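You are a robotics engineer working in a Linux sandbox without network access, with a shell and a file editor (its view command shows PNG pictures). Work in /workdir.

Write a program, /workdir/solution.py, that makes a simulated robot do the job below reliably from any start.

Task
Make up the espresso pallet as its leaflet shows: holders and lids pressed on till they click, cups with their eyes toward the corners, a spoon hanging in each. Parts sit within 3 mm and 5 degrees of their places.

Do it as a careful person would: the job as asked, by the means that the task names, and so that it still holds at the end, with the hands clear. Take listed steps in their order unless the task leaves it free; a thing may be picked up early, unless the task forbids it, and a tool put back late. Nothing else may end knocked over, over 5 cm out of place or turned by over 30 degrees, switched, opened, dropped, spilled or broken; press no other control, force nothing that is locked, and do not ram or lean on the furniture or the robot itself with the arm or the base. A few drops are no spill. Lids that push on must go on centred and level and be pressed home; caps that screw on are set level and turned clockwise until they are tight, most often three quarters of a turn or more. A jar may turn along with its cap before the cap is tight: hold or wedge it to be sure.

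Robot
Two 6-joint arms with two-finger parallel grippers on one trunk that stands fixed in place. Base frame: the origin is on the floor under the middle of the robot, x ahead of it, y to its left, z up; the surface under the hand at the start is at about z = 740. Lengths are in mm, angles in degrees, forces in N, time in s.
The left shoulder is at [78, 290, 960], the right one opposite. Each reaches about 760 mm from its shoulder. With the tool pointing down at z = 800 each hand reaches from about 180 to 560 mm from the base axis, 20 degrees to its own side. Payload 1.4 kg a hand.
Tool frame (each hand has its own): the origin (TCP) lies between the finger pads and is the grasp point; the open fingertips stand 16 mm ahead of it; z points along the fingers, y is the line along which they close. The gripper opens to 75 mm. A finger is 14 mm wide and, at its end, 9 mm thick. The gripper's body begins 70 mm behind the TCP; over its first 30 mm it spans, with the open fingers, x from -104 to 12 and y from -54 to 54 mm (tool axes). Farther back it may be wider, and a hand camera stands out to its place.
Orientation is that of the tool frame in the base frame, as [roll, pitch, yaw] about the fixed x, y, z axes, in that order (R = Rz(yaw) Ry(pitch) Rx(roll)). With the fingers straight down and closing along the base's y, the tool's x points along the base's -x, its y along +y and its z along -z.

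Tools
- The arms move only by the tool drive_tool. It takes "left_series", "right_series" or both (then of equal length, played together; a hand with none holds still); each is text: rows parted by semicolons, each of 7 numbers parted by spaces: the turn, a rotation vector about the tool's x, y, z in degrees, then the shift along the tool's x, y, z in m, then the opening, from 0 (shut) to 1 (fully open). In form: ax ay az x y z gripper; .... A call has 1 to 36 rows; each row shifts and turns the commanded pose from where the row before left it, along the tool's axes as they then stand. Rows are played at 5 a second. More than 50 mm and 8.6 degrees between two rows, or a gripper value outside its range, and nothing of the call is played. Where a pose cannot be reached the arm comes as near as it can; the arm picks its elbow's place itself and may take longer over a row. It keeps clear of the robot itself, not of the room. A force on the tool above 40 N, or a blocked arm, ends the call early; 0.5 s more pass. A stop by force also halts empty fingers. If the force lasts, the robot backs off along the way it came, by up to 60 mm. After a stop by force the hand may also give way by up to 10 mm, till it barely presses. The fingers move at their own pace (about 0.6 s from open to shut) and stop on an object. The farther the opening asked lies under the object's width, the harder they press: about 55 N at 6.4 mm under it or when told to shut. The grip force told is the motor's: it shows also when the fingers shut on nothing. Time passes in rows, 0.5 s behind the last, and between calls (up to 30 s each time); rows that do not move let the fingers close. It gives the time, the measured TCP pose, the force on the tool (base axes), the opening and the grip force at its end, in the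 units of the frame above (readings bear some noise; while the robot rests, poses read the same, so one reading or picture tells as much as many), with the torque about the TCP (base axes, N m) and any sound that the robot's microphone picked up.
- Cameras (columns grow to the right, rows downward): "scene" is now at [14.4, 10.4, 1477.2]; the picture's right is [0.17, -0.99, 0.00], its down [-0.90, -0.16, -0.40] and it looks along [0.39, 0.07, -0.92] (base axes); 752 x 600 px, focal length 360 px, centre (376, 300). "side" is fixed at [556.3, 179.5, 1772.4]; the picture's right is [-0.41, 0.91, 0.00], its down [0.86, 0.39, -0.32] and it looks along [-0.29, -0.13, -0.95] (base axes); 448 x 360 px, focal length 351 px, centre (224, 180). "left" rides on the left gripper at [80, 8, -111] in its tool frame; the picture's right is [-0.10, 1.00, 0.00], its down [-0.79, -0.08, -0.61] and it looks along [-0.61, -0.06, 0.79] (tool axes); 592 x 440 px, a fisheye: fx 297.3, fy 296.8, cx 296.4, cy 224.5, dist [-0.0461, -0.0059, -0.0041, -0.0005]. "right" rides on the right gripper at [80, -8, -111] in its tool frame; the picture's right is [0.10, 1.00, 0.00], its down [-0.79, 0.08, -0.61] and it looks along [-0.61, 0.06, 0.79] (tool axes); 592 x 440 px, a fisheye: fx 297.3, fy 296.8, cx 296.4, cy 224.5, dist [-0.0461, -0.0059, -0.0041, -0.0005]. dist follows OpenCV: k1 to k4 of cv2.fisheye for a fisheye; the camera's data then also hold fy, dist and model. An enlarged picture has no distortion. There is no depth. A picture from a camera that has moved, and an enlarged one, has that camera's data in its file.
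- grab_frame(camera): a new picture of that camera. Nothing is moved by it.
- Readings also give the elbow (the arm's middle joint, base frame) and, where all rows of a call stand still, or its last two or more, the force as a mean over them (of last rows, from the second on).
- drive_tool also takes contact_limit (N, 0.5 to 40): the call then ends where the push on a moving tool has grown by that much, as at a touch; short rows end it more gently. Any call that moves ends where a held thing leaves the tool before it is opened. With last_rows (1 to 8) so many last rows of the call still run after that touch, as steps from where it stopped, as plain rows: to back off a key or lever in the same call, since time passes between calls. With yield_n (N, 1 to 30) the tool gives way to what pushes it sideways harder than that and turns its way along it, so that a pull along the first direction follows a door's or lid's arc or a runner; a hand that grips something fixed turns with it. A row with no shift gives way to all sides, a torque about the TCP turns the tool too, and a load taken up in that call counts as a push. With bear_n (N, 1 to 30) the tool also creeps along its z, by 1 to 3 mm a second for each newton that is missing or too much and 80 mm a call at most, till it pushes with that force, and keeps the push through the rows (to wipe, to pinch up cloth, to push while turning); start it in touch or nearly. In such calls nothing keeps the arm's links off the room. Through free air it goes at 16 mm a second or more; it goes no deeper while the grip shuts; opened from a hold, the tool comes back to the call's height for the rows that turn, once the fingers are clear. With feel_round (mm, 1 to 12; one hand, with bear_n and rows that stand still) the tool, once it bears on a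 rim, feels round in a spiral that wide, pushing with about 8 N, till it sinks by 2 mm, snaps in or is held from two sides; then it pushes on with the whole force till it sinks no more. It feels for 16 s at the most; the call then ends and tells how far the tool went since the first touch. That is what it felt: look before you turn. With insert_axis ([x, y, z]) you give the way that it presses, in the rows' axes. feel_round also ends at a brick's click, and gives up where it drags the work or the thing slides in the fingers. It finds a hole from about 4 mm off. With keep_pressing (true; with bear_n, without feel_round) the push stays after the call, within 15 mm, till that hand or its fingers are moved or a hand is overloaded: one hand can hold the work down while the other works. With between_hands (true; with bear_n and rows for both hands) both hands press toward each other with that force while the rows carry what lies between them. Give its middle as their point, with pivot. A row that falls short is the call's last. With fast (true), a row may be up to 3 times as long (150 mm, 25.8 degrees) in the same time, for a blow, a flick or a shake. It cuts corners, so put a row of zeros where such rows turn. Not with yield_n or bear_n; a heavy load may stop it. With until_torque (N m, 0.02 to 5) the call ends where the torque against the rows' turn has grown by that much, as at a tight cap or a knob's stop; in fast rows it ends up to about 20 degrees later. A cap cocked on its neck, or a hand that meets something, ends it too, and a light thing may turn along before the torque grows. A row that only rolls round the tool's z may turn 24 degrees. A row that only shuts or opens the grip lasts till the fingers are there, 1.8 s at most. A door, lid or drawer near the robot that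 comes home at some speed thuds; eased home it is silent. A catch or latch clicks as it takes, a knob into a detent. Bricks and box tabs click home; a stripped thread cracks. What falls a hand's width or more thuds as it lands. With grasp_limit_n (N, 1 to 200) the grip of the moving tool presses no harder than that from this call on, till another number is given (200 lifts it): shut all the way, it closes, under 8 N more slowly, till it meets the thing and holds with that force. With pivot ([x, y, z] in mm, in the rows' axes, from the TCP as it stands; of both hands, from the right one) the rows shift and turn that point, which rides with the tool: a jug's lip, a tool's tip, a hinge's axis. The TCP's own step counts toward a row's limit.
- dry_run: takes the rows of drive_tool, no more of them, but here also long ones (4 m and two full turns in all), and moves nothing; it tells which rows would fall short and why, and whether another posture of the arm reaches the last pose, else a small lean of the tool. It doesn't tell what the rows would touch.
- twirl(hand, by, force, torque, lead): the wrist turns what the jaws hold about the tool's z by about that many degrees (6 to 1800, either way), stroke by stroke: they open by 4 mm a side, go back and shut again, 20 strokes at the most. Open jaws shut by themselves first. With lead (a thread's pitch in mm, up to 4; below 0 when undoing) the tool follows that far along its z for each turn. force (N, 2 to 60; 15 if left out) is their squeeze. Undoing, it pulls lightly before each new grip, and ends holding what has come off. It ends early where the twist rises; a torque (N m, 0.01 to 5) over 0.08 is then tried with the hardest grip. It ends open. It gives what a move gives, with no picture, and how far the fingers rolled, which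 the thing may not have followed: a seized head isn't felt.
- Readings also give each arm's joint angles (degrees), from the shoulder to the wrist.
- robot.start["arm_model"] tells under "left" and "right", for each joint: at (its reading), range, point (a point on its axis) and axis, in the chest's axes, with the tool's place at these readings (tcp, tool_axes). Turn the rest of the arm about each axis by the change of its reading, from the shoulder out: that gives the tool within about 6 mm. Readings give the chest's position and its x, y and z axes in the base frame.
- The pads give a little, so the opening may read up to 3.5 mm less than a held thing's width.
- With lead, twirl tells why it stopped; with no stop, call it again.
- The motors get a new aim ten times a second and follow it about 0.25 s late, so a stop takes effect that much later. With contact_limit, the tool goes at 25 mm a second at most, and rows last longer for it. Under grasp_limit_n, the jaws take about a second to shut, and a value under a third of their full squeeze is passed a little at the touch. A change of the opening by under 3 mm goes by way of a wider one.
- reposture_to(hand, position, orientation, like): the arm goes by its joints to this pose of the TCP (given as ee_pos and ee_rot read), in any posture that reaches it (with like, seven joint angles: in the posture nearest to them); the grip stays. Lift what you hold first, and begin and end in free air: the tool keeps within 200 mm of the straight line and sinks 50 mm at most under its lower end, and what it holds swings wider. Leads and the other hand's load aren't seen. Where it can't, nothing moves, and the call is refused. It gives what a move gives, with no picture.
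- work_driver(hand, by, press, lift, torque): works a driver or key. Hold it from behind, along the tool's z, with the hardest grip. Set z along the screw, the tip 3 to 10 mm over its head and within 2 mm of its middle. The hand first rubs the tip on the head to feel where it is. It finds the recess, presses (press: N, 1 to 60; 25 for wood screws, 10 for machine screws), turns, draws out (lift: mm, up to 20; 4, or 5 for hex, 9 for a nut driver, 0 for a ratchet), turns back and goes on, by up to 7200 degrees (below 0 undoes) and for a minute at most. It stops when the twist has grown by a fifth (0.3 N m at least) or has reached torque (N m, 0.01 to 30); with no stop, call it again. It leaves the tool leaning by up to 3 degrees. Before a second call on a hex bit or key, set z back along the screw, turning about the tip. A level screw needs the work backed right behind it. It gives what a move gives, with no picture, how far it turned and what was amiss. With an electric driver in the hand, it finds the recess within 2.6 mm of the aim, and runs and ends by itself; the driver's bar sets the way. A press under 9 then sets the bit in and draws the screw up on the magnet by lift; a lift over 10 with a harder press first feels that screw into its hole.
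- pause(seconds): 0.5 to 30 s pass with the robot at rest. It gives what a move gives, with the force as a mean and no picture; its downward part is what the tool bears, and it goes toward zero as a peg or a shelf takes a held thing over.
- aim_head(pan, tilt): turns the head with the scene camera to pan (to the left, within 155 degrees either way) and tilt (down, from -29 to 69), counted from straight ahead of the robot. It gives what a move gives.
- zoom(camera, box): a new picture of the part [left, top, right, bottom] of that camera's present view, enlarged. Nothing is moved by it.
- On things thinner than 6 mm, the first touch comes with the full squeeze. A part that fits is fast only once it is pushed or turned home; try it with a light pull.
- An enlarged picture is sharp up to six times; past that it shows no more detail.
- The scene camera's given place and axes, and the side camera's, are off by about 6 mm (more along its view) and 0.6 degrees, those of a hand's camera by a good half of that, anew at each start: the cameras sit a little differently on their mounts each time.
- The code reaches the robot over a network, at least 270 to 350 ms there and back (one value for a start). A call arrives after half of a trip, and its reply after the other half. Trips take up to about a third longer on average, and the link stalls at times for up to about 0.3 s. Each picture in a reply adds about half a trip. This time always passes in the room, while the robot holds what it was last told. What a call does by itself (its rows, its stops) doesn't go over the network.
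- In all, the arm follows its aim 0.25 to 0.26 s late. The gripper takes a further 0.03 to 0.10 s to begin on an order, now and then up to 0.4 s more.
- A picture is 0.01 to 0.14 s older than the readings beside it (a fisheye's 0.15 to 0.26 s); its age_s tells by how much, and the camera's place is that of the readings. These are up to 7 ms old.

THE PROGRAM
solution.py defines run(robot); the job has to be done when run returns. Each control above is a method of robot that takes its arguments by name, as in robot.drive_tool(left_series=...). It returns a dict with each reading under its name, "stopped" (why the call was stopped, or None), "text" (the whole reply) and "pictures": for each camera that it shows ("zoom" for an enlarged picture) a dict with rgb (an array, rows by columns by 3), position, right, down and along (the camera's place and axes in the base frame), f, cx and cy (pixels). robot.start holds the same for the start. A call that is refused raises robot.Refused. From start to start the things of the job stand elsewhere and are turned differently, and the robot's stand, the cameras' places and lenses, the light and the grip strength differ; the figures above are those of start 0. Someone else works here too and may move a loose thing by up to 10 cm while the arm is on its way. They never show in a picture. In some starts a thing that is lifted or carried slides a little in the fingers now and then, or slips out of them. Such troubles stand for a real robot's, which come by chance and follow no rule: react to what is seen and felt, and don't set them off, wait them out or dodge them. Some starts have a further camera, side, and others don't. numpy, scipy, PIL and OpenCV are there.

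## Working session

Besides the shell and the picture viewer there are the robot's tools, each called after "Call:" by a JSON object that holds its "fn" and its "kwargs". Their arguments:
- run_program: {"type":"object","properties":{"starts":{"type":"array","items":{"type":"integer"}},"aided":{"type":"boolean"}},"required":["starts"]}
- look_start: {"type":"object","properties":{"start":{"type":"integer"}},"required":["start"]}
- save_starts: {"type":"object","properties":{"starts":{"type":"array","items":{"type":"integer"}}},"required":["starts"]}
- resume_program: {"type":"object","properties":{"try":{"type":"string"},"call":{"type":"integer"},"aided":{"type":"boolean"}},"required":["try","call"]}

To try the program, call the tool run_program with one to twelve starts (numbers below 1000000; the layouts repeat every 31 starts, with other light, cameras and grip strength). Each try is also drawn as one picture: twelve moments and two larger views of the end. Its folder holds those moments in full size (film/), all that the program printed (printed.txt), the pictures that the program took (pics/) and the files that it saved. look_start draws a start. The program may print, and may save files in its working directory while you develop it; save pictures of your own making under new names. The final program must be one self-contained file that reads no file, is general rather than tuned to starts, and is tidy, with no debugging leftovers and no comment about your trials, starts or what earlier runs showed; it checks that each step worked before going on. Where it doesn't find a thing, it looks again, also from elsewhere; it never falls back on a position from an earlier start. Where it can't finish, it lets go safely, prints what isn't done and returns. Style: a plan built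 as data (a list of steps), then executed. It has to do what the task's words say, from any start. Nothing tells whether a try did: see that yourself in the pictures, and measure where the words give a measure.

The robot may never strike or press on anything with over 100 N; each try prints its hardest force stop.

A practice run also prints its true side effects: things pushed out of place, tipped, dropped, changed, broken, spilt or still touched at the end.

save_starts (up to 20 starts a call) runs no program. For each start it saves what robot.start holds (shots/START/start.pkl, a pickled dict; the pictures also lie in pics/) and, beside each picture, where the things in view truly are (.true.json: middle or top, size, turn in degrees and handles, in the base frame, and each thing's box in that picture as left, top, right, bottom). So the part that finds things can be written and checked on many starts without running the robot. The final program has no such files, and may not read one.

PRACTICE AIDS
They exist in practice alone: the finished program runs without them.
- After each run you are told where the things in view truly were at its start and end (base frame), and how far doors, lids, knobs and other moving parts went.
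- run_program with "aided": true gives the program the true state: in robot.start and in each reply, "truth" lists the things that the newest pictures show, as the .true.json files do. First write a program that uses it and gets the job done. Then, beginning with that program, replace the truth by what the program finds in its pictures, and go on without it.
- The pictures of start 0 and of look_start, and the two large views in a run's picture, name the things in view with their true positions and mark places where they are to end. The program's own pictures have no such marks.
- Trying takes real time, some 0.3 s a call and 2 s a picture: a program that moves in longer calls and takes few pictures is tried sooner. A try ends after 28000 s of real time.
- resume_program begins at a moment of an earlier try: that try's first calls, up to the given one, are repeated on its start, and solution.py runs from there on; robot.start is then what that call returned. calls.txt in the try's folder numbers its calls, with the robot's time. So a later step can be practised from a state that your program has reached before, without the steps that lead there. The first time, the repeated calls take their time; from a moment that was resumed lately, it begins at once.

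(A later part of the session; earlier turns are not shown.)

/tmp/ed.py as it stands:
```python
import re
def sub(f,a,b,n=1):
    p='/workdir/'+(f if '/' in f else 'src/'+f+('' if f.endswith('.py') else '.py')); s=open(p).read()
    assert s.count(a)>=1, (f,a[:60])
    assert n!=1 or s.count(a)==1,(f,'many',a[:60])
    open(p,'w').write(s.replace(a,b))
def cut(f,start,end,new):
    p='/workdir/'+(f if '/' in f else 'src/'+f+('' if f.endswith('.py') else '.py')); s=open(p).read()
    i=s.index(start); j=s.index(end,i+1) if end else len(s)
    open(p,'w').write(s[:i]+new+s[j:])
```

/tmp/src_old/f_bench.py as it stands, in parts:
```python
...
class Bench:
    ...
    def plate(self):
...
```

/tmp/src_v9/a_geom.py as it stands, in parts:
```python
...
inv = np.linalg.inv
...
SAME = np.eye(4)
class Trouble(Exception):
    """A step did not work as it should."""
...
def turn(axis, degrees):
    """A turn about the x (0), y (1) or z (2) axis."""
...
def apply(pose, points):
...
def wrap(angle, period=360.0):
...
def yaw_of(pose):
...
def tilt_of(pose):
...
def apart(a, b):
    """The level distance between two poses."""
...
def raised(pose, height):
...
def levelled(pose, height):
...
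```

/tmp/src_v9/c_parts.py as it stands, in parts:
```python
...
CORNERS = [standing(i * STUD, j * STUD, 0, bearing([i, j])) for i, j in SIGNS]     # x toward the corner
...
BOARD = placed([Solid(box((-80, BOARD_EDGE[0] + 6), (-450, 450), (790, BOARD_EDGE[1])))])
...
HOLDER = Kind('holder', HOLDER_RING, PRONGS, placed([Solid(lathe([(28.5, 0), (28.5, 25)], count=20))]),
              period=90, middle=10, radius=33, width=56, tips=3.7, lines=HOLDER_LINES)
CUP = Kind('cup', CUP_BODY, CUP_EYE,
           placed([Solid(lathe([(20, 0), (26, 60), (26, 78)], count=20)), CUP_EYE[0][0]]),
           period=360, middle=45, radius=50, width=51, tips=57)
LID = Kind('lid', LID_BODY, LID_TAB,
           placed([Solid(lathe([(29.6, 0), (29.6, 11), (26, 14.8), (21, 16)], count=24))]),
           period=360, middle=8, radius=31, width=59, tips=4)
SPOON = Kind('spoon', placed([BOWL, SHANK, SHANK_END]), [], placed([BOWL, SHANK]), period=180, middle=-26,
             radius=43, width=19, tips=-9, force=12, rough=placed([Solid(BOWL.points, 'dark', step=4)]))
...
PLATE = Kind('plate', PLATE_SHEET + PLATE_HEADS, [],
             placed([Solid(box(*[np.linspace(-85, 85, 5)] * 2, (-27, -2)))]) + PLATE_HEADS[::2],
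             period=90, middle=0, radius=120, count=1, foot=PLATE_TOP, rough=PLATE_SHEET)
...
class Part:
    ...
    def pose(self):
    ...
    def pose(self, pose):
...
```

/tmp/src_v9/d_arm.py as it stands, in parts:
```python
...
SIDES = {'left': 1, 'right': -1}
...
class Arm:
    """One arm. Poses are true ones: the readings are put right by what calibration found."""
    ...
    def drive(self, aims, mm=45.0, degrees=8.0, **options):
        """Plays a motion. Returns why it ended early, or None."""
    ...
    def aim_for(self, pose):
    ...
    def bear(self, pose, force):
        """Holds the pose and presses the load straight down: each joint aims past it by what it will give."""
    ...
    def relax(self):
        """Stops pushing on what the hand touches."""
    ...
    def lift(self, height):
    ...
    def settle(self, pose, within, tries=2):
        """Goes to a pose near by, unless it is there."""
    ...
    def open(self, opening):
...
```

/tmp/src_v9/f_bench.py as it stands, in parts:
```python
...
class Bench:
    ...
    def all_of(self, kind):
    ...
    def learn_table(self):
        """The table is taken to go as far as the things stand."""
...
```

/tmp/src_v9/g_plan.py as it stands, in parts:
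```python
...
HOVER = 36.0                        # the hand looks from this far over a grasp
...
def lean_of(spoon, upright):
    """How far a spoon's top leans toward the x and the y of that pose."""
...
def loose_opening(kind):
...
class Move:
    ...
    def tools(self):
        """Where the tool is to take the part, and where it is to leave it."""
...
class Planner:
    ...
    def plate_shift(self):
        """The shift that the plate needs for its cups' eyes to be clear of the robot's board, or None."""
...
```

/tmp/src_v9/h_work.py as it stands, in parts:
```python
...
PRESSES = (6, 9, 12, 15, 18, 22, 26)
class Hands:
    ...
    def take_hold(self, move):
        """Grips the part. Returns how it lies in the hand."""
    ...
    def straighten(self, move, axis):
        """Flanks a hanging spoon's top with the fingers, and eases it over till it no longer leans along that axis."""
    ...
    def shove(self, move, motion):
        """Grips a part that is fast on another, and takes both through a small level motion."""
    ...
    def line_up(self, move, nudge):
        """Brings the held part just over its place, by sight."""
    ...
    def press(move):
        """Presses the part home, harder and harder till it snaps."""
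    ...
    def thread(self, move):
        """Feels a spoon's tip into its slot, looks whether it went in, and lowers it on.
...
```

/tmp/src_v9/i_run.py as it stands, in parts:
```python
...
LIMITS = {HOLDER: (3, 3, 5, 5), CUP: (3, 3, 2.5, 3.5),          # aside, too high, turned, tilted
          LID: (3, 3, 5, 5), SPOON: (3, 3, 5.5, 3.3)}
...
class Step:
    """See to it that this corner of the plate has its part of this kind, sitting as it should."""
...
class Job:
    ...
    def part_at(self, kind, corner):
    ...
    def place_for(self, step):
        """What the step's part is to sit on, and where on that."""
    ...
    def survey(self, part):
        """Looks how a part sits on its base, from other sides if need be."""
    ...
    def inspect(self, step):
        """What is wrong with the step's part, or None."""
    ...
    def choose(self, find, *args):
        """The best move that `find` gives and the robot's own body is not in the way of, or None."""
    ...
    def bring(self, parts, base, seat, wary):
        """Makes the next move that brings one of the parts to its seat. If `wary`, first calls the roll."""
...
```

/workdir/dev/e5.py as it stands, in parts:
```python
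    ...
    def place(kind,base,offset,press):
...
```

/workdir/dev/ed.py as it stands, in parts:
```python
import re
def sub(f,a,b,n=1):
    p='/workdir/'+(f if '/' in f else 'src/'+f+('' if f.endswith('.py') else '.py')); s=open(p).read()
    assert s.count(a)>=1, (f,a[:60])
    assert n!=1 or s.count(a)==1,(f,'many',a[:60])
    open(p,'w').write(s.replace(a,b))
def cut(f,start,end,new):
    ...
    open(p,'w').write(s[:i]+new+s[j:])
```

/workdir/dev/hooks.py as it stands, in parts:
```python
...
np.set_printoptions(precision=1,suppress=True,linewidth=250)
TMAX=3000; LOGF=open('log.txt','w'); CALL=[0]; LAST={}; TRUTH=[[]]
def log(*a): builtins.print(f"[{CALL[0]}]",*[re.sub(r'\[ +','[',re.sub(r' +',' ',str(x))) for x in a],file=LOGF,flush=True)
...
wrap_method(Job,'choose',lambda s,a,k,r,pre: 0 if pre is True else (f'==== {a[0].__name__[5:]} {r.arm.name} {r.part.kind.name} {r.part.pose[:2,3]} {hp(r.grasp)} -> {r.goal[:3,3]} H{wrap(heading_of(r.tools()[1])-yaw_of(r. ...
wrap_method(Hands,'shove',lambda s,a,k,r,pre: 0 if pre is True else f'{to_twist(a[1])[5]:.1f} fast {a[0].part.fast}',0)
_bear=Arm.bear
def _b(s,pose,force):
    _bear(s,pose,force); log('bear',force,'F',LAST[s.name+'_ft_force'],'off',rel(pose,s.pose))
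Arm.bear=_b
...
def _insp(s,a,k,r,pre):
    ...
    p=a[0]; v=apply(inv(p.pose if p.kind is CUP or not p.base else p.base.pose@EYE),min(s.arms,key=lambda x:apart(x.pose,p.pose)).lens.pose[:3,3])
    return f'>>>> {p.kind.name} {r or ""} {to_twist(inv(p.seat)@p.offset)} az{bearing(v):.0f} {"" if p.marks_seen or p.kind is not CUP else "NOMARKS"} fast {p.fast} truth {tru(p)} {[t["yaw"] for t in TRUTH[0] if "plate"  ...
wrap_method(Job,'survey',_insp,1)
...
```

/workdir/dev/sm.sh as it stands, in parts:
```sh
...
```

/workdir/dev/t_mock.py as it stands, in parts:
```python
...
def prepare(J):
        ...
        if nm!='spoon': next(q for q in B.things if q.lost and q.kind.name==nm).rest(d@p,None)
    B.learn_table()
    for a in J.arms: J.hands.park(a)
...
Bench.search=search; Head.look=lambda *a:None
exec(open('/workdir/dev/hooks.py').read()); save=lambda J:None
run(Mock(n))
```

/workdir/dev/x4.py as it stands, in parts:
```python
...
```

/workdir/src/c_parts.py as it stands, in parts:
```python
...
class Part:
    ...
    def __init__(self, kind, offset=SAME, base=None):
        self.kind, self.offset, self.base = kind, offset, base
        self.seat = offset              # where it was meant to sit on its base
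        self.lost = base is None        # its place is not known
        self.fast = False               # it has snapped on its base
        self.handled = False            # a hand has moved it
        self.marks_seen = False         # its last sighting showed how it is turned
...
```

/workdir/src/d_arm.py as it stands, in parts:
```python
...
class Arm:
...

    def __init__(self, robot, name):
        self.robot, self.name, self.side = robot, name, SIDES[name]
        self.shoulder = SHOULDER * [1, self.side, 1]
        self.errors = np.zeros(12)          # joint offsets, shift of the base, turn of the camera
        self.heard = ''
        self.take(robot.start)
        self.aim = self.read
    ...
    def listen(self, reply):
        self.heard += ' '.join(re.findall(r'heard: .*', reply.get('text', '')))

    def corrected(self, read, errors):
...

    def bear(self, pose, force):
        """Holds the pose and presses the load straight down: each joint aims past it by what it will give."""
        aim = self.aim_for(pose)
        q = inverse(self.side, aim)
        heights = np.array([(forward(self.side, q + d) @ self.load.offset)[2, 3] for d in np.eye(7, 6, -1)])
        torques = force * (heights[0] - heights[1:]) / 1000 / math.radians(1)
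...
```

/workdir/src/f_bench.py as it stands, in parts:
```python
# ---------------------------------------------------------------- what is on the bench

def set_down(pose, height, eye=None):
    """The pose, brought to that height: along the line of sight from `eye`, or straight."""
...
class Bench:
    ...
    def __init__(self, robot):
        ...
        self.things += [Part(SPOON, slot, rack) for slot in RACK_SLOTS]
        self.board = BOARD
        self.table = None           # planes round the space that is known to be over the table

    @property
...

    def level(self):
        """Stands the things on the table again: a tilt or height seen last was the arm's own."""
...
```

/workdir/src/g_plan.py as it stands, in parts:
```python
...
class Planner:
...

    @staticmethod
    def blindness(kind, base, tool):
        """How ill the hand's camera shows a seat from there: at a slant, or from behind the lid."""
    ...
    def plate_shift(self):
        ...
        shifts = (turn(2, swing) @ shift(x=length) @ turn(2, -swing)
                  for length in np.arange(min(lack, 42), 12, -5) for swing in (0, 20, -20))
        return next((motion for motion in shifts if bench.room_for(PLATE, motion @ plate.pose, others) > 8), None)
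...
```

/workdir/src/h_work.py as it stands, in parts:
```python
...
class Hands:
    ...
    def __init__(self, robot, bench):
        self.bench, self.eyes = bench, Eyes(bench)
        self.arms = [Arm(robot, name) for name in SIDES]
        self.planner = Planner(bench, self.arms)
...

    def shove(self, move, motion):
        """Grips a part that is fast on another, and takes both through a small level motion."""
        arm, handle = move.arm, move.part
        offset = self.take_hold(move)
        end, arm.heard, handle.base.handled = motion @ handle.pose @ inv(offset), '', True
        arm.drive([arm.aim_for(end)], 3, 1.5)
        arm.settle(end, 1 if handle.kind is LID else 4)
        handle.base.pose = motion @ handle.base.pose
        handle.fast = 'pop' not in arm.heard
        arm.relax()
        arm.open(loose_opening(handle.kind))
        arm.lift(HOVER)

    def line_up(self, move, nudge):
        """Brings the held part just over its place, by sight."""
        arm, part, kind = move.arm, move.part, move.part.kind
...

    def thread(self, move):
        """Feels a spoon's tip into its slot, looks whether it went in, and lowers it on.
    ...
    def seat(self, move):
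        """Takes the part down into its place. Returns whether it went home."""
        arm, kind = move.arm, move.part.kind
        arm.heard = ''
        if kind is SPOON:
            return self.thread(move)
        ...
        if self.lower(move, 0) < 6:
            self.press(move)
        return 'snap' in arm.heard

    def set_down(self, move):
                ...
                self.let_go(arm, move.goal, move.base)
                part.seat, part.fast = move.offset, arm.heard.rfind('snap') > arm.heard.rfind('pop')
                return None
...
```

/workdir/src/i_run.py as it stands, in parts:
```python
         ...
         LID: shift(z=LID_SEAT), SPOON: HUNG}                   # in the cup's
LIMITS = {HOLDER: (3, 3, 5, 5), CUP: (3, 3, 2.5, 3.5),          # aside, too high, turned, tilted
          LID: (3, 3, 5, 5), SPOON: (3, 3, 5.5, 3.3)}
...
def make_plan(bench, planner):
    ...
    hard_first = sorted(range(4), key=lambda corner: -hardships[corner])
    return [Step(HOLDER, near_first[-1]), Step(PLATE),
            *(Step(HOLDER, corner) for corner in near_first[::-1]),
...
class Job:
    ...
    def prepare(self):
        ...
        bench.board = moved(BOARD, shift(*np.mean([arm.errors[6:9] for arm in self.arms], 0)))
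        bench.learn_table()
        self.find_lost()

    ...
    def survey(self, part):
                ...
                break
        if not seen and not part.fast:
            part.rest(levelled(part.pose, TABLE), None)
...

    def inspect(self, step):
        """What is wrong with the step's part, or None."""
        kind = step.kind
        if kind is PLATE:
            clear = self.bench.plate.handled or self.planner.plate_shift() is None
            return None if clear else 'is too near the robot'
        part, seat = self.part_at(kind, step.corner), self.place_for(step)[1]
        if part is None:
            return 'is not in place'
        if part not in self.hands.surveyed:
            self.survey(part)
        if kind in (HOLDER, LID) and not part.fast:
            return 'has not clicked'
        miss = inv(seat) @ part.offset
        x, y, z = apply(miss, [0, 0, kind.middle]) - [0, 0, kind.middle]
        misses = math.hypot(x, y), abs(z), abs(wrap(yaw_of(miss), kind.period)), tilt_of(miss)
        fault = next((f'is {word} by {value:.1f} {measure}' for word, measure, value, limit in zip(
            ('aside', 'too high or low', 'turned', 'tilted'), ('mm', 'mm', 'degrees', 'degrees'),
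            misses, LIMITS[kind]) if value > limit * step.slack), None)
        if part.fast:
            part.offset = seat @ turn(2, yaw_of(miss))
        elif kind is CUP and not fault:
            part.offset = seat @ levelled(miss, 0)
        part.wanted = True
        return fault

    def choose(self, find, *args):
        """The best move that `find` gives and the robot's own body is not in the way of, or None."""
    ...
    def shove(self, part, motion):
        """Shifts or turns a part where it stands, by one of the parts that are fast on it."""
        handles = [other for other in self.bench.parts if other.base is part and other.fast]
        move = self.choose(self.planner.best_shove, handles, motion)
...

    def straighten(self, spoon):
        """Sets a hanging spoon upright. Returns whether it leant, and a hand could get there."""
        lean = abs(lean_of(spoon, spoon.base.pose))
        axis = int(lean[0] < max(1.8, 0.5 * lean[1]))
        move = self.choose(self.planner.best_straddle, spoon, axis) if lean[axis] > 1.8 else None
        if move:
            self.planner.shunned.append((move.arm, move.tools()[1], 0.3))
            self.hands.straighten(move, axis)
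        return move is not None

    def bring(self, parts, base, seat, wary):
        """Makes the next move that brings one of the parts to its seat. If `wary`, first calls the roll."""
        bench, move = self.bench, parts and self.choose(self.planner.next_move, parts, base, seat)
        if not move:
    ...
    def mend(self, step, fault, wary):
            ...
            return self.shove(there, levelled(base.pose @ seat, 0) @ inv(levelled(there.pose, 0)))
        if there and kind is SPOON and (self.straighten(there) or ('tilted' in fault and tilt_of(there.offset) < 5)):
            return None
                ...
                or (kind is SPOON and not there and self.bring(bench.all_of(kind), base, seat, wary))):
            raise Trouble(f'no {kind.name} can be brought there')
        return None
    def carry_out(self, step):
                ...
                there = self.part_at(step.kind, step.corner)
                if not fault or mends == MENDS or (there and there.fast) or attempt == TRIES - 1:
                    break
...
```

```bash
cd /workdir; cat > /tmp/e.py <<'E'
exec(open('/workdir/dev/ed.py').read())
sub('c_parts',"        self.fast = False               # it has snapped on its base\n","")
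# arm
sub('d_arm',"""    def __init__(self, robot, name):
        self.robot, self.name, self.side = robot, name, SIDES[name]""","""    def __init__(self, robot, name, hear):
        self.robot, self.name, self.side, self.hear = robot, name, SIDES[name], hear""")
sub('d_arm',"        self.heard = ''\n","        self.heard = []\n")
sub('d_arm',"""        self.heard += ' '.join(re.findall(r'heard: .*', reply.get('text', '')))
""","""        for sound in re.findall('snap|pop', ' '.join(re.findall('heard: .*', reply.get('text', '')))):
            self.heard.append(sound)
            self.hear(sound, self.pose)
""")
sub('d_arm','''    def bear(self, pose, force):
        """Holds the pose and presses the load straight down: each joint aims past it by what it will give."""''','''    def bear(self, pose, force, offset):
        """Holds the pose and presses straight down at `offset`: each joint aims past it by what it will give."""''')
sub('d_arm',"q + d) @ self.load.offset)","q + d) @ offset)")
# bench
sub('f_bench',"""        self.board = BOARD
""","""        self.board = BOARD
        self.clicks = [0] * 4       # how many parts have snapped on at each corner of the plate
""")
sub('f_bench','''    def level(self):''','''    def corner_at(self, pose):
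        return min(range(4), key=lambda corner: apart(pose, self.plate.pose @ CORNERS[corner]))

    def hear(self, sound, tool):
        """Counts a snap or a pop at the corner where the tool is."""
        corner, most = self.corner_at(tool), 1 + any(apart(lid.pose, tool) < 50 for lid in self.all_of(LID))
        self.clicks[corner] = np.clip(self.clicks[corner] + (1 if sound == 'snap' else -1), 0, most)

    def is_fast(self, part):
        """Whether the part has snapped on. A lid has only if the holder under it has too."""
        return part.base is not None and self.clicks[self.corner_at(part.pose)] >= CLICKS.get(part.kind, np.inf)

    def level(self):''')
sub('f_bench','''def set_down(pose, height''','''CLICKS = {HOLDER: 1, LID: 2}


def set_down(pose, height''')
sub('f_bench',"# ---------------------------------------------------------------- what is on the bench\n\nCLICKS","# ---------------------------------------------------------------- what is on the bench\n\nCLICKS")
# hands
sub('h_work',"Arm(robot, name) for name","Arm(robot, name, bench.hear) for name")
cut('h_work',"    def shove(self, move, motion):","    def line_up(",'''    def shove(self, move, motion):
        """Grips a holder or a lid, and takes it and its base through a small level motion. A lid is left home."""
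        arm, handle = move.arm, move.part
        offset = self.take_hold(move)
        end = motion @ handle.pose @ inv(offset)
        arm.drive([arm.aim_for(end)], 3, 1.5)
        arm.settle(end, 1 if handle.kind is LID else 4)
        handle.base.pose = motion @ handle.base.pose
        if handle.kind is LID:
            self.press(arm, handle, handle.pose, offset)
        arm.relax()
        arm.open(loose_opening(handle.kind))
        arm.lift(HOVER)

''')
cut('h_work',"    @staticmethod\n    def press(move):","    def thread(",'''    def press(self, arm, part, goal, offset):
        """Presses the part, which lies at `offset` in the hand, harder and harder till it is home."""
        tool, pops = goal @ inv(offset), arm.heard.count('pop')
        for force in PRESSES:
            if self.bench.is_fast(part) or arm.heard.count('pop') > pops or apart(arm.pose, tool) > 4.5:
                break
            arm.bear(raised(tool, arm.pose[2, 3] - tool[2, 3]), force, offset)

''')
sub('h_work',"""        arm.heard = ''
        if kind is SPOON:""","""        arm.heard = []
        if kind is SPOON:""")
sub('h_work',"""            self.press(move)
""","""            self.press(arm, move.part, move.goal, move.part.offset)
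            arm.relax()
""")
sub('h_work',"            arm.heard = ''\n","            arm.heard = []\n")
sub('h_work',"part.seat, part.fast = move.offset, arm.heard.rfind('snap') > arm.heard.rfind('pop')","part.seat = move.offset")
sub('h_work','''"""Takes the part down into its place. Returns whether it went home."""''','''"""Takes the part down into its place. Returns whether it may be let go there."""''')
# planner
sub('g_plan',"np.arange(min(lack, 42), 12, -5)","np.arange(min(lack, 42 - apart(plate.pose, plate.seat)), 12, -5)")
# job
sub('i_run',"""        bench.learn_table()
""","""        bench.plate.seat = bench.plate.pose
        bench.learn_table()
""")
sub('c_parts',"# where it was meant to sit on its base","# where it was meant to sit on its base, or stood at first")
sub('i_run',"return [Step(HOLDER, near_first[-1]), Step(PLATE),","return [*[Step(HOLDER, near_first[-1]), Step(PLATE)] * 2,")
sub('i_run',"if not seen and not part.fast:","if not seen and not self.bench.is_fast(part):")
cut('i_run',"    def inspect(self, step):","    def choose(",'''    def inspect(self, step):
        """What is wrong with the step's part, or None."""
        bench, kind = self.bench, step.kind
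        if kind is PLATE:
            return 'is too near the robot' if any(bench.clicks) and self.planner.plate_shift() is not None else None
        part, seat = self.part_at(kind, step.corner), self.place_for(step)[1]
        if part is None:
            return 'is not in place'
        if part not in self.hands.surveyed:
            self.survey(part)
        if kind in CLICKS and not bench.is_fast(part):
            return 'has not clicked'
        miss = inv(seat) @ part.offset
        x, y, z = apply(miss, [0, 0, kind.middle]) - [0, 0, kind.middle]
        misses = abs(z), math.hypot(x, y), abs(wrap(yaw_of(miss), kind.period)), tilt_of(miss)
        fault = next((f'is {word} by {value:.1f} {measure}' for word, measure, value, limit in zip(
            ('too high or low', 'aside', 'turned', 'tilted'), ('mm', 'mm', 'degrees', 'degrees'),
            misses, LIMITS[kind]) if value > limit * step.slack), None)
        if kind in CLICKS:
            part.offset = seat @ turn(2, yaw_of(miss))
        elif kind is CUP and not fault:
            part.offset = seat @ levelled(miss, 0)
        part.wanted = True
        return fault

''')
sub('i_run',"# aside, too high, turned, tilted","# too high, aside, turned, tilted")
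sub('i_run','''"""Shifts or turns a part where it stands, by one of the parts that are fast on it."""
        handles = [other for other in self.bench.parts if other.base is part and other.fast]''','''"""Shifts or turns the plate by a holder, or a cup by its lid, which is pressed home too."""
        handles = [other for other in self.bench.parts
                   if other.base is part and (other.kind is LID or self.bench.is_fast(other))]''')
cut('i_run',"    def straighten(self, spoon):","    def bring(",'''    def straighten(self, spoon):
        """Sets a hanging spoon upright, if a hand can get there. Flanking its flat also untwists it."""
        lean = abs(lean_of(spoon, spoon.base.pose))
        axis = int(lean[1] > 1.8 and lean[0] < max(1.8, 0.5 * lean[1]))
        move = self.choose(self.planner.best_straddle, spoon, axis)
        if move is None and lean[1 - axis] > 1.8:
            axis = 1 - axis
            move = self.choose(self.planner.best_straddle, spoon, axis)
        if move:
            self.planner.shunned.append((move.arm, move.tools()[1], 0.3))
            self.hands.straighten(move, axis)

''')
cut('i_run',"        if there and kind is SPOON and (self.straighten","            raise Trouble(f'no {kind.name} can be brought",'''        if there and kind is LID:
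            return self.shove(base, SAME)
        if there and kind is SPOON and 'high' not in fault:
            return self.straighten(there)
        free = [there] if there else [part for part in bench.all_of(kind) if not part.wanted]
        if not (self.bring(free, base, seat, wary)
                or (kind is SPOON and free and not there and self.bring(bench.all_of(kind), base, seat, wary))):
''')
sub('i_run',"(there and there.fast) or","(there and self.bench.is_fast(there)) or")
sub('dev/hooks.py',"fast {a[0].part.fast}","clicks {s.bench.clicks}")
sub('dev/hooks.py',"fast {p.fast}","c{s.bench.clicks[s.bench.corner_at(p.pose)]}")
sub('dev/hooks.py',"""def _b(s,pose,force):
    _bear(s,pose,force);""","""def _b(s,pose,force,offset):
    _bear(s,pose,force,offset);""")
sub('dev/hooks.py',"TMAX=3000","TMAX=2900")
sub('dev/t_mock.py',"    B.learn_table()","    B.learn_table(); B.plate.seat=B.plate.pose")
sub('dev/t_plan.py',"    B.learn_table()","    B.learn_table(); B.plate.seat=B.plate.pose")
E
python3 /tmp/e.py; export OMP_NUM_THREADS=1 OPENBLAS_NUM_THREADS=1; python3 dev/build.py dev/hooks.py dev/x4.py; timeout 200 python3 dev/t_mock.py 0 1 0.01; grep -E 'shove|FAULT' /tmp/mock/log.txt | head
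```

```text
[81] Trouble with the cup at corner 3: mock trouble 57.
[110] Trouble with the cup at corner 4: mock trouble 48.
[399] The pallet is made up.
[16] inspect >>>> FAULT the plate is too near the robot 
[16] choose ==== shove left holder [281.4 10.7] h-45 p8 -> [321.1 10.7 767. ] H-40 base None drop 0 cost 1.9 t30.399999999999924 cpu7 
[25] shove 0.0 clicks [0, np.int64(1), 0, 0] 
[349] inspect >>>> FAULT the cup at corner 4 is turned by 3.0 degrees 
[349] choose ==== shove right lid [235.4 3.6] h-180 p8 -> [235.4 3.6 839.5] H50 base None drop 0 cost 2.1 t566.9999999999919 cpu62 
[357] shove -3.0 clicks [np.int64(2), np.int64(2), np.int64(2), np.int64(2)] 
[360] inspect >>>> FAULT the cup at corner 2 is turned by 2.8 degrees 
[360] choose ==== shove left lid [321.1 10.7] h-15 p8 -> [321.1 10.7 839.5] H-55 base None drop 0 cost 2.2 t585.5999999999962 cpu66 
[369] shove -2.8 clicks [np.int64(2), np.int64(2), np.int64(2), np.int64(2)] 
[377] inspect >>>> FAULT the cup at corner 1 is turned by 4.3 degrees 
```

Call:
{"fn": "run_program", "kwargs": {"starts": [12,13,14,15], "aided": false}}

```text
start 12: the program ran to its end; ended at 1883 s after 990 calls; force stops 0; side effects: none; picture: runs/024_start12/film.png
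truly, at the start (base frame, mm): pallet plate middle [394.0, 69.0, 756.0], turned -2.0 degrees; espresso cup middle [321.0, 225.0, 779.0], turned 176.0 degrees; mocha spoon middle [538.0, -106.0, 789.0], turned -173.0 degrees; espresso cup middle [324.0, 314.0, 779.0], turned -53.0 degrees; mocha spoon middle [543.0, -144.0, 789.0], turned -173.0 degrees; espresso cup middle [537.0, 204.0, 779.0], turned -170.0 degrees; mocha spoon middle [547.0, -182.0, 789.0], turned -173.0 degrees; espresso cup middle [409.0, 275.0, 779.0], turned 90.0 degrees; mocha spoon middle [552.0, -220.0, 789.0], turned -173.0 degrees; cup holder middle [302.0, -102.0, 752.0], turned -39.0 degrees; espresso lid middle [518.0, 291.0, 748.0], turned -9.0 degrees; cup holder middle [293.0, -264.0, 752.0], turned -21.0 degrees; espresso lid middle [624.0, 242.0, 748.0], turned -94.0 degrees; cup holder middle [419.0, -86.0, 752.0], turned 162.0 degrees; espresso lid middle [544.0, 106.0, 748.0], turned -92.0 degrees; cup holder middle [422.0, -237.0, 752.0], turned -4.0 degrees
truly, at the end (base frame, mm): pallet plate middle [395.0, 69.0, 756.0], turned -2.0 degrees; espresso cup middle [345.0, 21.0, 811.0], turned -136.0 degrees; mocha spoon middle [326.0, 144.0, 823.0], turned 131.0 degrees; espresso cup middle [444.0, 116.0, 811.0], turned 46.0 degrees; mocha spoon middle [323.0, 0.0, 823.0], turned -134.0 degrees; espresso cup middle [346.0, 121.0, 811.0], turned 133.0 degrees; mocha spoon middle [466.0, 138.0, 824.0], turned 46.0 degrees; espresso cup middle [443.0, 20.0, 811.0], turned -48.0 degrees; mocha spoon middle [460.0, 1.0, 823.0], turned 132.0 degrees; cup holder middle [439.0, 111.0, 780.0], turned -91.0 degrees; espresso lid middle [351.0, 27.0, 847.0], turned -136.0 degrees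; cup holder middle [350.0, 28.0, 780.0], turned -1.0 degrees; espresso lid middle [437.0, 26.0, 847.0], turned -47.0 degrees; cup holder middle [353.0, 114.0, 780.0], turned 89.0 degrees; espresso lid middle [352.0, 115.0, 847.0], turned 133.0 degrees; cup holder middle [436.0, 25.0, 780.0], turned -2.0 degrees
truly, parts that move: blue mailer front wall turns from 90 (shut) to 0 (open) degrees: 0 at the start, 0 to 0 on the way, 0 at the end; blue mailer left inner wall turns from 90 (shut) to 0 (open) degrees: 0 at the start, 0 to 0 on the way, 0 at the end
[989] The pallet is made up.

start 13: the program ran to its end; ended at 2617 s after 1401 calls; force stops 0; side effects: none; picture: runs/024_start13/film.png
truly, at the start (base frame, mm): pallet plate middle [386.0, 91.0, 756.0], turned -93.0 degrees; espresso cup middle [348.0, 243.0, 779.0], turned 94.0 degrees; mocha spoon middle [593.0, -4.0, 789.0], turned 178.0 degrees; espresso cup middle [358.0, 335.0, 779.0], turned 145.0 degrees; mocha spoon middle [592.0, -42.0, 789.0], turned 178.0 degrees; espresso cup middle [458.0, 254.0, 779.0], turned -74.0 degrees; mocha spoon middle [590.0, -80.0, 789.0], turned 178.0 degrees; espresso cup middle [487.0, 354.0, 779.0], turned 171.0 degrees; mocha spoon middle [589.0, -118.0, 789.0], turned 178.0 degrees; cup holder middle [332.0, -240.0, 752.0], turned 99.0 degrees; espresso lid middle [616.0, 354.0, 748.0], turned 100.0 degrees; cup holder middle [336.0, -71.0, 752.0], turned 155.0 degrees; espresso lid middle [585.0, 261.0, 748.0], turned 50.0 degrees; cup holder middle [461.0, -102.0, 752.0], turned -85.0 degrees; espresso lid middle [556.0, 169.0, 748.0], turned 109.0 degrees; cup holder middle [516.0, -211.0, 752.0], turned 179.0 degrees
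truly, at the end (base frame, mm): pallet plate middle [385.0, 91.0, 756.0], turned -93.0 degrees; espresso cup middle [334.0, 45.0, 811.0], turned -138.0 degrees; mocha spoon middle [593.0, -4.0, 789.0], turned 178.0 degrees; espresso cup middle [432.0, 39.0, 811.0], turned -48.0 degrees; mocha spoon middle [312.0, 24.0, 823.0], turned -138.0 degrees; espresso cup middle [339.0, 142.0, 811.0], turned 122.0 degrees; mocha spoon middle [459.0, 155.0, 823.0], turned -137.0 degrees; espresso cup middle [438.0, 137.0, 811.0], turned 42.0 degrees; mocha spoon middle [450.0, 18.0, 823.0], turned 132.0 degrees; cup holder middle [340.0, 50.0, 780.0], turned 87.0 degrees; espresso lid middle [426.0, 45.0, 847.0], turned -48.0 degrees; cup holder middle [431.0, 131.0, 780.0], turned 87.0 degrees; espresso lid middle [344.0, 135.0, 847.0], turned 123.0 degrees; cup holder middle [345.0, 136.0, 780.0], turned -3.0 degrees; espresso lid middle [340.0, 50.0, 847.0], turned -138.0 degrees; cup holder middle [426.0, 46.0, 780.0], turned 177.0 degrees
truly, parts that move: blue mailer left inner wall turns from 90 (shut) to 0 (open) degrees: 0 at the start, 0 to 0 on the way, 0 at the end
[1302] Trouble with the spoon at corner 4: the spoon does not come out of the cup.
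[1400] The pallet is made up.

start 14: the program ran to its end; ended at 2499 s after 1362 calls; force stops 0; side effects: none; picture: runs/024_start14/film.png
truly, at the start (base frame, mm): pallet plate middle [475.0, 66.0, 756.0], turned 168.0 degrees; espresso cup middle [413.0, 215.0, 779.0], turned -167.0 degrees; mocha spoon middle [635.0, -106.0, 789.0], turned -178.0 degrees; espresso cup middle [375.0, 310.0, 779.0], turned 71.0 degrees; mocha spoon middle [636.0, -144.0, 789.0], turned -178.0 degrees; espresso cup middle [473.0, 303.0, 779.0], turned -177.0 degrees; mocha spoon middle [638.0, -182.0, 789.0], turned -178.0 degrees; espresso cup middle [592.0, 371.0, 779.0], turned -84.0 degrees; mocha spoon middle [639.0, -220.0, 789.0], turned -178.0 degrees; cup holder middle [508.0, -233.0, 752.0], turned 101.0 degrees; espresso lid middle [728.0, 351.0, 748.0], turned -154.0 degrees; cup holder middle [435.0, -87.0, 752.0], turned -14.0 degrees; espresso lid middle [583.0, 242.0, 748.0], turned 31.0 degrees; cup holder middle [523.0, -134.0, 752.0], turned 91.0 degrees; espresso lid middle [657.0, 117.0, 748.0], turned 108.0 degrees; cup holder middle [393.0, -244.0, 752.0], turned -125.0 degrees
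truly, at the end (base frame, mm): pallet plate middle [473.0, 64.0, 756.0], turned 168.0 degrees; espresso cup middle [415.0, 27.0, 811.0], turned -146.0 degrees; mocha spoon middle [389.0, 10.0, 823.0], turned -145.0 degrees; espresso cup middle [511.0, 7.0, 811.0], turned -58.0 degrees; mocha spoon middle [556.0, 114.0, 823.0], turned -149.0 degrees; espresso cup middle [437.0, 123.0, 811.0], turned 125.0 degrees; mocha spoon middle [419.0, 147.0, 823.0], turned 125.0 degrees; espresso cup middle [532.0, 102.0, 811.0], turned 30.0 degrees; mocha spoon middle [526.0, -16.0, 823.0], turned 112.0 degrees; cup holder middle [506.0, 13.0, 780.0], turned 168.0 degrees; espresso lid middle [525.0, 98.0, 847.0], turned 30.0 degrees; cup holder middle [524.0, 97.0, 780.0], turned -12.0 degrees; espresso lid middle [422.0, 32.0, 847.0], turned -146.0 degrees; cup holder middle [440.0, 116.0, 780.0], turned 171.0 degrees; espresso lid middle [441.0, 116.0, 847.0], turned 125.0 degrees; cup holder middle [422.0, 32.0, 780.0], turned -102.0 degrees
[489] Trouble with the lid at corner 2: the cup is not as it was.
[1361] The pallet is made up.

start 15: the program ran to its end; ended at 2007 s after 1065 calls; force stops 0; side effects: none; picture: runs/024_start15/film.png
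truly, at the start (base frame, mm): pallet plate middle [410.0, 120.0, 756.0], turned -85.0 degrees; espresso cup middle [360.0, 260.0, 779.0], turned -167.0 degrees; mocha spoon middle [590.0, -31.0, 789.0], turned -172.0 degrees; espresso cup middle [369.0, 369.0, 779.0], turned -107.0 degrees; mocha spoon middle [595.0, -69.0, 789.0], turned -172.0 degrees; espresso cup middle [540.0, 271.0, 779.0], turned -3.0 degrees; mocha spoon middle [600.0, -106.0, 789.0], turned -172.0 degrees; espresso cup middle [507.0, 416.0, 779.0], turned -59.0 degrees; mocha spoon middle [606.0, -144.0, 789.0], turned -172.0 degrees; cup holder middle [364.0, -32.0, 752.0], turned 99.0 degrees; espresso lid middle [614.0, 353.0, 748.0], turned 101.0 degrees; cup holder middle [425.0, -148.0, 752.0], turned -93.0 degrees; espresso lid middle [634.0, 164.0, 748.0], turned -89.0 degrees; cup holder middle [337.0, -142.0, 752.0], turned -90.0 degrees; espresso lid middle [503.0, -61.0, 748.0], turned -4.0 degrees; cup holder middle [507.0, -205.0, 752.0], turned -83.0 degrees
truly, at the end (base frame, mm): pallet plate middle [409.0, 120.0, 756.0], turned -85.0 degrees; espresso cup middle [364.0, 67.0, 811.0], turned -131.0 degrees; mocha spoon middle [334.0, 184.0, 823.0], turned 140.0 degrees; espresso cup middle [357.0, 164.0, 811.0], turned 139.0 degrees; mocha spoon middle [343.0, 44.0, 824.0], turned -131.0 degrees; espresso cup middle [463.0, 75.0, 811.0], turned -41.0 degrees; mocha spoon middle [471.0, 191.0, 823.0], turned -130.0 degrees; espresso cup middle [453.0, 171.0, 811.0], turned 49.0 degrees; mocha spoon middle [484.0, 58.0, 823.0], turned 137.0 degrees; cup holder middle [455.0, 81.0, 780.0], turned 95.0 degrees; espresso lid middle [363.0, 158.0, 847.0], turned 140.0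 degrees; cup holder middle [362.0, 159.0, 780.0], turned -85.0 degrees; espresso lid middle [447.0, 165.0, 847.0], turned 50.0 degrees; cup holder middle [448.0, 166.0, 780.0], turned 5.0 degrees; espresso lid middle [369.0, 73.0, 847.0], turned -132.0 degrees; cup holder middle [370.0, 73.0, 780.0], turned -85.0 degrees
[776] Trouble with the spoon at corner 1: the spoon does not come out of the cup.
[1064] The pallet is made up.
```

```bash
cd /workdir; bash dev/sm.sh 024_start13 | grep -vE '>> (holder|lid)' | sed -n '/move .* spoon/,$p' | sed 's/truth.*\] \[\]//; s/ \[\] to/ to/; s/\[\] cup \[\]//' | cut -c1-150
```

```text
[458] == move right spoon [596.6 -107.1] h0 p31 -> [317.8 34. 850. ] H-180 drop 15 cost 7.3 t992.1 
[525] >> spoon [-2.3 -0.4 -0.3 2.7 -6. -0.6] az48 c2  0.76/29
[525] == move left spoon [314.2 34.4] h0 p16 -> [453.8 28.4 849.3] H-0 drop 8 cost 12.1 t1094.5 
[589] >> spoon [0.3 -0.4 -0. 1.7 0.5 0.7] az-43 c2  0.98/40
[589] == move right spoon [599.2 -69.5] h0 p38 -> [314.1 33.6 850.5] H-180 drop 15 cost 7.5 t1202.4 
[648] >> spoon [-1.8 -0.4 -0.7 1.3 -5.3 -2.2] az47 c2  0.81/30
[648] == move left spoon [314.2 33.7] h0 p8 -> [461.7 168.8 849.7] H0 drop 8 cost 8.7 t1290.8 
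[708] >> spoon [0.3 -0.1 -0.1 -0.2 -0.3 1.1] az45 c2  0.90/36
[708] == move left spoon [600.2 -29.7] h0 p49 -> [324.6 171.7 849.7] H180 drop 15 cost 9.1 t1389.3 
[725] sight_load spoon True w18.3 t5.6 d[-1.7 0.1 -0.6 -4. -0.8 4.7] SLID 0.69/70 0.27/28 0.35/36 0.96/95
[768] >> spoon [-2.4 0.5 -0.4 -1.8 -7.1 -0.8] az43 c2  0.82/32
[768] == None 
[768] == move left spoon [321.9 173.2] h0 p8 -> [316. 30.4 851. ] H-180 drop 15 cost 6.1 t1484.8 
[831] >> spoon [0.2 0.2 0.1 -0.3 -0.7 0.2] az-45 c2  1.00/40
[836] >> cup [1.6 -2.6 2.8 0.2 0.3 -1.1] az-43 c2  0.82/242
[836] >> FAULT the cup at corner 2 is aside by 3.3 mm 
[859] >> cup [0.9 -1.2 2.1 0.4 0.3 -0.3] az-44 c2  0.80/235
[863] >> spoon [-0.5 -0.3 -0.2 1.2 -1.7 -0.1] az-44 c2  0.98/41
[867] >> cup [0.8 -0.6 1.2 -0.3 0.3 0.8] az53 c2  0.81/245
[871] >> spoon [0.2 0.1 -0. -0.5 -0.5 0.9] az52 c2  0.95/39
[874] >> cup [-0.2 -1. 0.7 -0.5 0.6 -0.7] az-38 c2  0.92/257
[874] == None 
[874] == move left spoon [314.9 31.3] h0 p8 -> [324.2 171.9 849.4] H180 drop 8 cost 7.6 t1693.6 
[938] >> spoon [-2.2 0.2 -0.4 -1.3 -6. -0.3] az43 c2  0.93/37
[938] >> FAULT the spoon at corner 3 is tilted by 6.1 degrees 
[938] == straddle left spoon [323. 173.4] h-90 p8 -> [324.3 171.7 849.5] H-90 drop 0 cost 3.2 t1793.0 
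[956] straighten >>>> ax0 n18 from [6. -1.3] to [1.4 -2.4]  
[960] >> spoon [0.2 -0.2 0.1 -0.1 -0.1 0.9] az45 c2  0.98/40
[963] >> cup [1.9 -0.3 0.8 -0.7 0.6 -0.1] az-44 c2  0.79/221
[963] == None 
[963] == move left spoon [322.5 170.6] h0 p8 -> [312.7 31.4 849.4] H-180 drop 8 cost 7.5 t1844.7 
[979] sight_load spoon True w18.3 t5.6 d[0.6 -0.2 0.6 4.1 -0.5 -0.6] SLID 0.51/33 0.44/27 0.63/42 0.92/56
[1022] >> spoon [-0.8 0.1 -0.2 -0.9 -1.9 -0.2] az-44 c2  0.97/39
[1026] >> cup [0.9 -1. 1. 0.5 0.5 -0.6] az-45 c2  0.83/247
[1030] >> spoon [-0.6 -0.3 0.2 0.9 -2.5 0.6] az-45 c2  0.98/41
[1034] >> cup [0.6 -0.7 0.6 -0.4 0.4 1.1] az52 c2  0.80/240
[1038] >> spoon [0.1 0.2 -0.1 -0.4 -0.8 0.3] az50 c2  0.98/40
[1041] >> cup [0.3 -0.9 0.9 -0.3 -0.3 -1.9] az-39 c2  0.95/265
[1041] == None 
[1041] == move left spoon [314.1 31.5] h0 p8 -> [324.3 172.9 849.4] H180 drop 15 cost 6.6 t1995.8 
[1057] sight_load spoon True w18.7 t8.0 d[-1.2 -1. -0.6 6.1 -1.1 -1. ] SLID 0.30/21 0.30/21 0.63/41 0.77/48
[1100] >> spoon [-0.7 -0.1 0.2 0.7 -0.9 -1.1] az43 c2  0.93/38
[1103] >> cup [1.9 0.6 -0.3 0.1 0.3 -0.5] az-48 c2  0.85/246
[1103] == None 
[1103] == move left spoon [323. 172.2] h0 p8 -> [314.3 30.3 849.4] H-180 drop 15 cost 6.8 t2098.2 
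[1161] >> spoon [0.5 0.3 0.1 0.1 -0.2 1.2] az-45 c2  0.93/38
[1165] >> cup [0.5 -0.8 1.2 0.7 0.7 -0.3] az-45 c2  0.82/240
[1169] >> spoon [-0.8 -0.3 0.2 0.8 -3.2 0.4] az-46 c2  0.98/42
[1173] >> cup [0.2 -0.6 0.2 -0.9 0.2 1.3] az54 c2  0.79/237
[1177] >> spoon [-0.1 0.2 -0.3 -0.7 -1.3 0.7] az51 c2  0.95/39
[1180] >> cup [0.7 -0.7 0.4 -0.1 0.2 -2.1] az-38 c2  0.92/257
[1180] == None 
[1180] == move left spoon [315.6 31.6] h0 p8 -> [324.1 173.2 849.4] H180 drop 8 cost 7.8 t2244.5 
[1206] sight_load spoon True w18.5 t6.5 d[0.4 -0.1 0.4 -4.8 -0.6 0.6] SLID 0.68/44 0.67/43 0.33/21 0.98/63
[1251] >> spoon [-2.5 0.2 -0.8 -1.6 -7.3 -0.4] az43 c2  0.86/32
[1251] >> FAULT the spoon at corner 3 is tilted by 7.5 degrees 
[1251] == straddle left spoon [321.9 174.5] h-90 p8 -> [323.4 172.5 849.4] H-90 drop 0 cost 3.5 t2350.8 
[1265] straighten >>>> ax0 n14 from [7.3 -1.6] to [0.5 9. ]  
[1269] >> spoon [0.4 -0.1 -0.1 -0.7 1.9 -0.3] az44 c2  0.86/36
[1272] >> cup [0.3 -0.5 0.5 0.2 -0.3 -0.2] az-47 c2  0.81/224
[1272] == None 
[1272] == move left spoon [322.1 171.4] h0 p8 -> [313.9 32. 849.4] H-180 drop 8 cost 7.8 t2393.6 
[1297] sight_load spoon True w18.6 t12.9 d[1.6 -0.4 0.8 9.9 1.3 -1.4] SLID 0.48/32 0.38/25 0.15/10 0.74/52
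[1299] stays cup False 0.24/19
[1302] !!  spoon at corner 4: the spoon does not come out of the cup.
[1306] == move left spoon [323.2 173.2] h0 p8 -> [315. 33.4 849.4] H-180 drop 15 cost 9.6 t2452.9 
[1372] >> spoon [-2.4 0.1 -0.4 -1.7 -6. 1.3] az-45 c2  0.97/38
[1372] >> FAULT the spoon at corner 4 is tilted by 6.2 degrees 
[1372] == straddle left spoon [312.8 28.7] h90 p8 -> [314.7 30.2 850. ] H90 drop 0 cost 3.2 t2556.1 
[1393] straighten >>>> ax0 n21 from [6. -1.6] to [1. 0.8]  
[1397] >> spoon [0.5 0.5 0.1 -1.3 0.8 0.3] az-45 c2  0.98/40
[1397] >>>> JOB DONE [] 3126 []
[1400] !! The pallet is made up.
[1401] END t 2615.8 cpu 553.877542219
```

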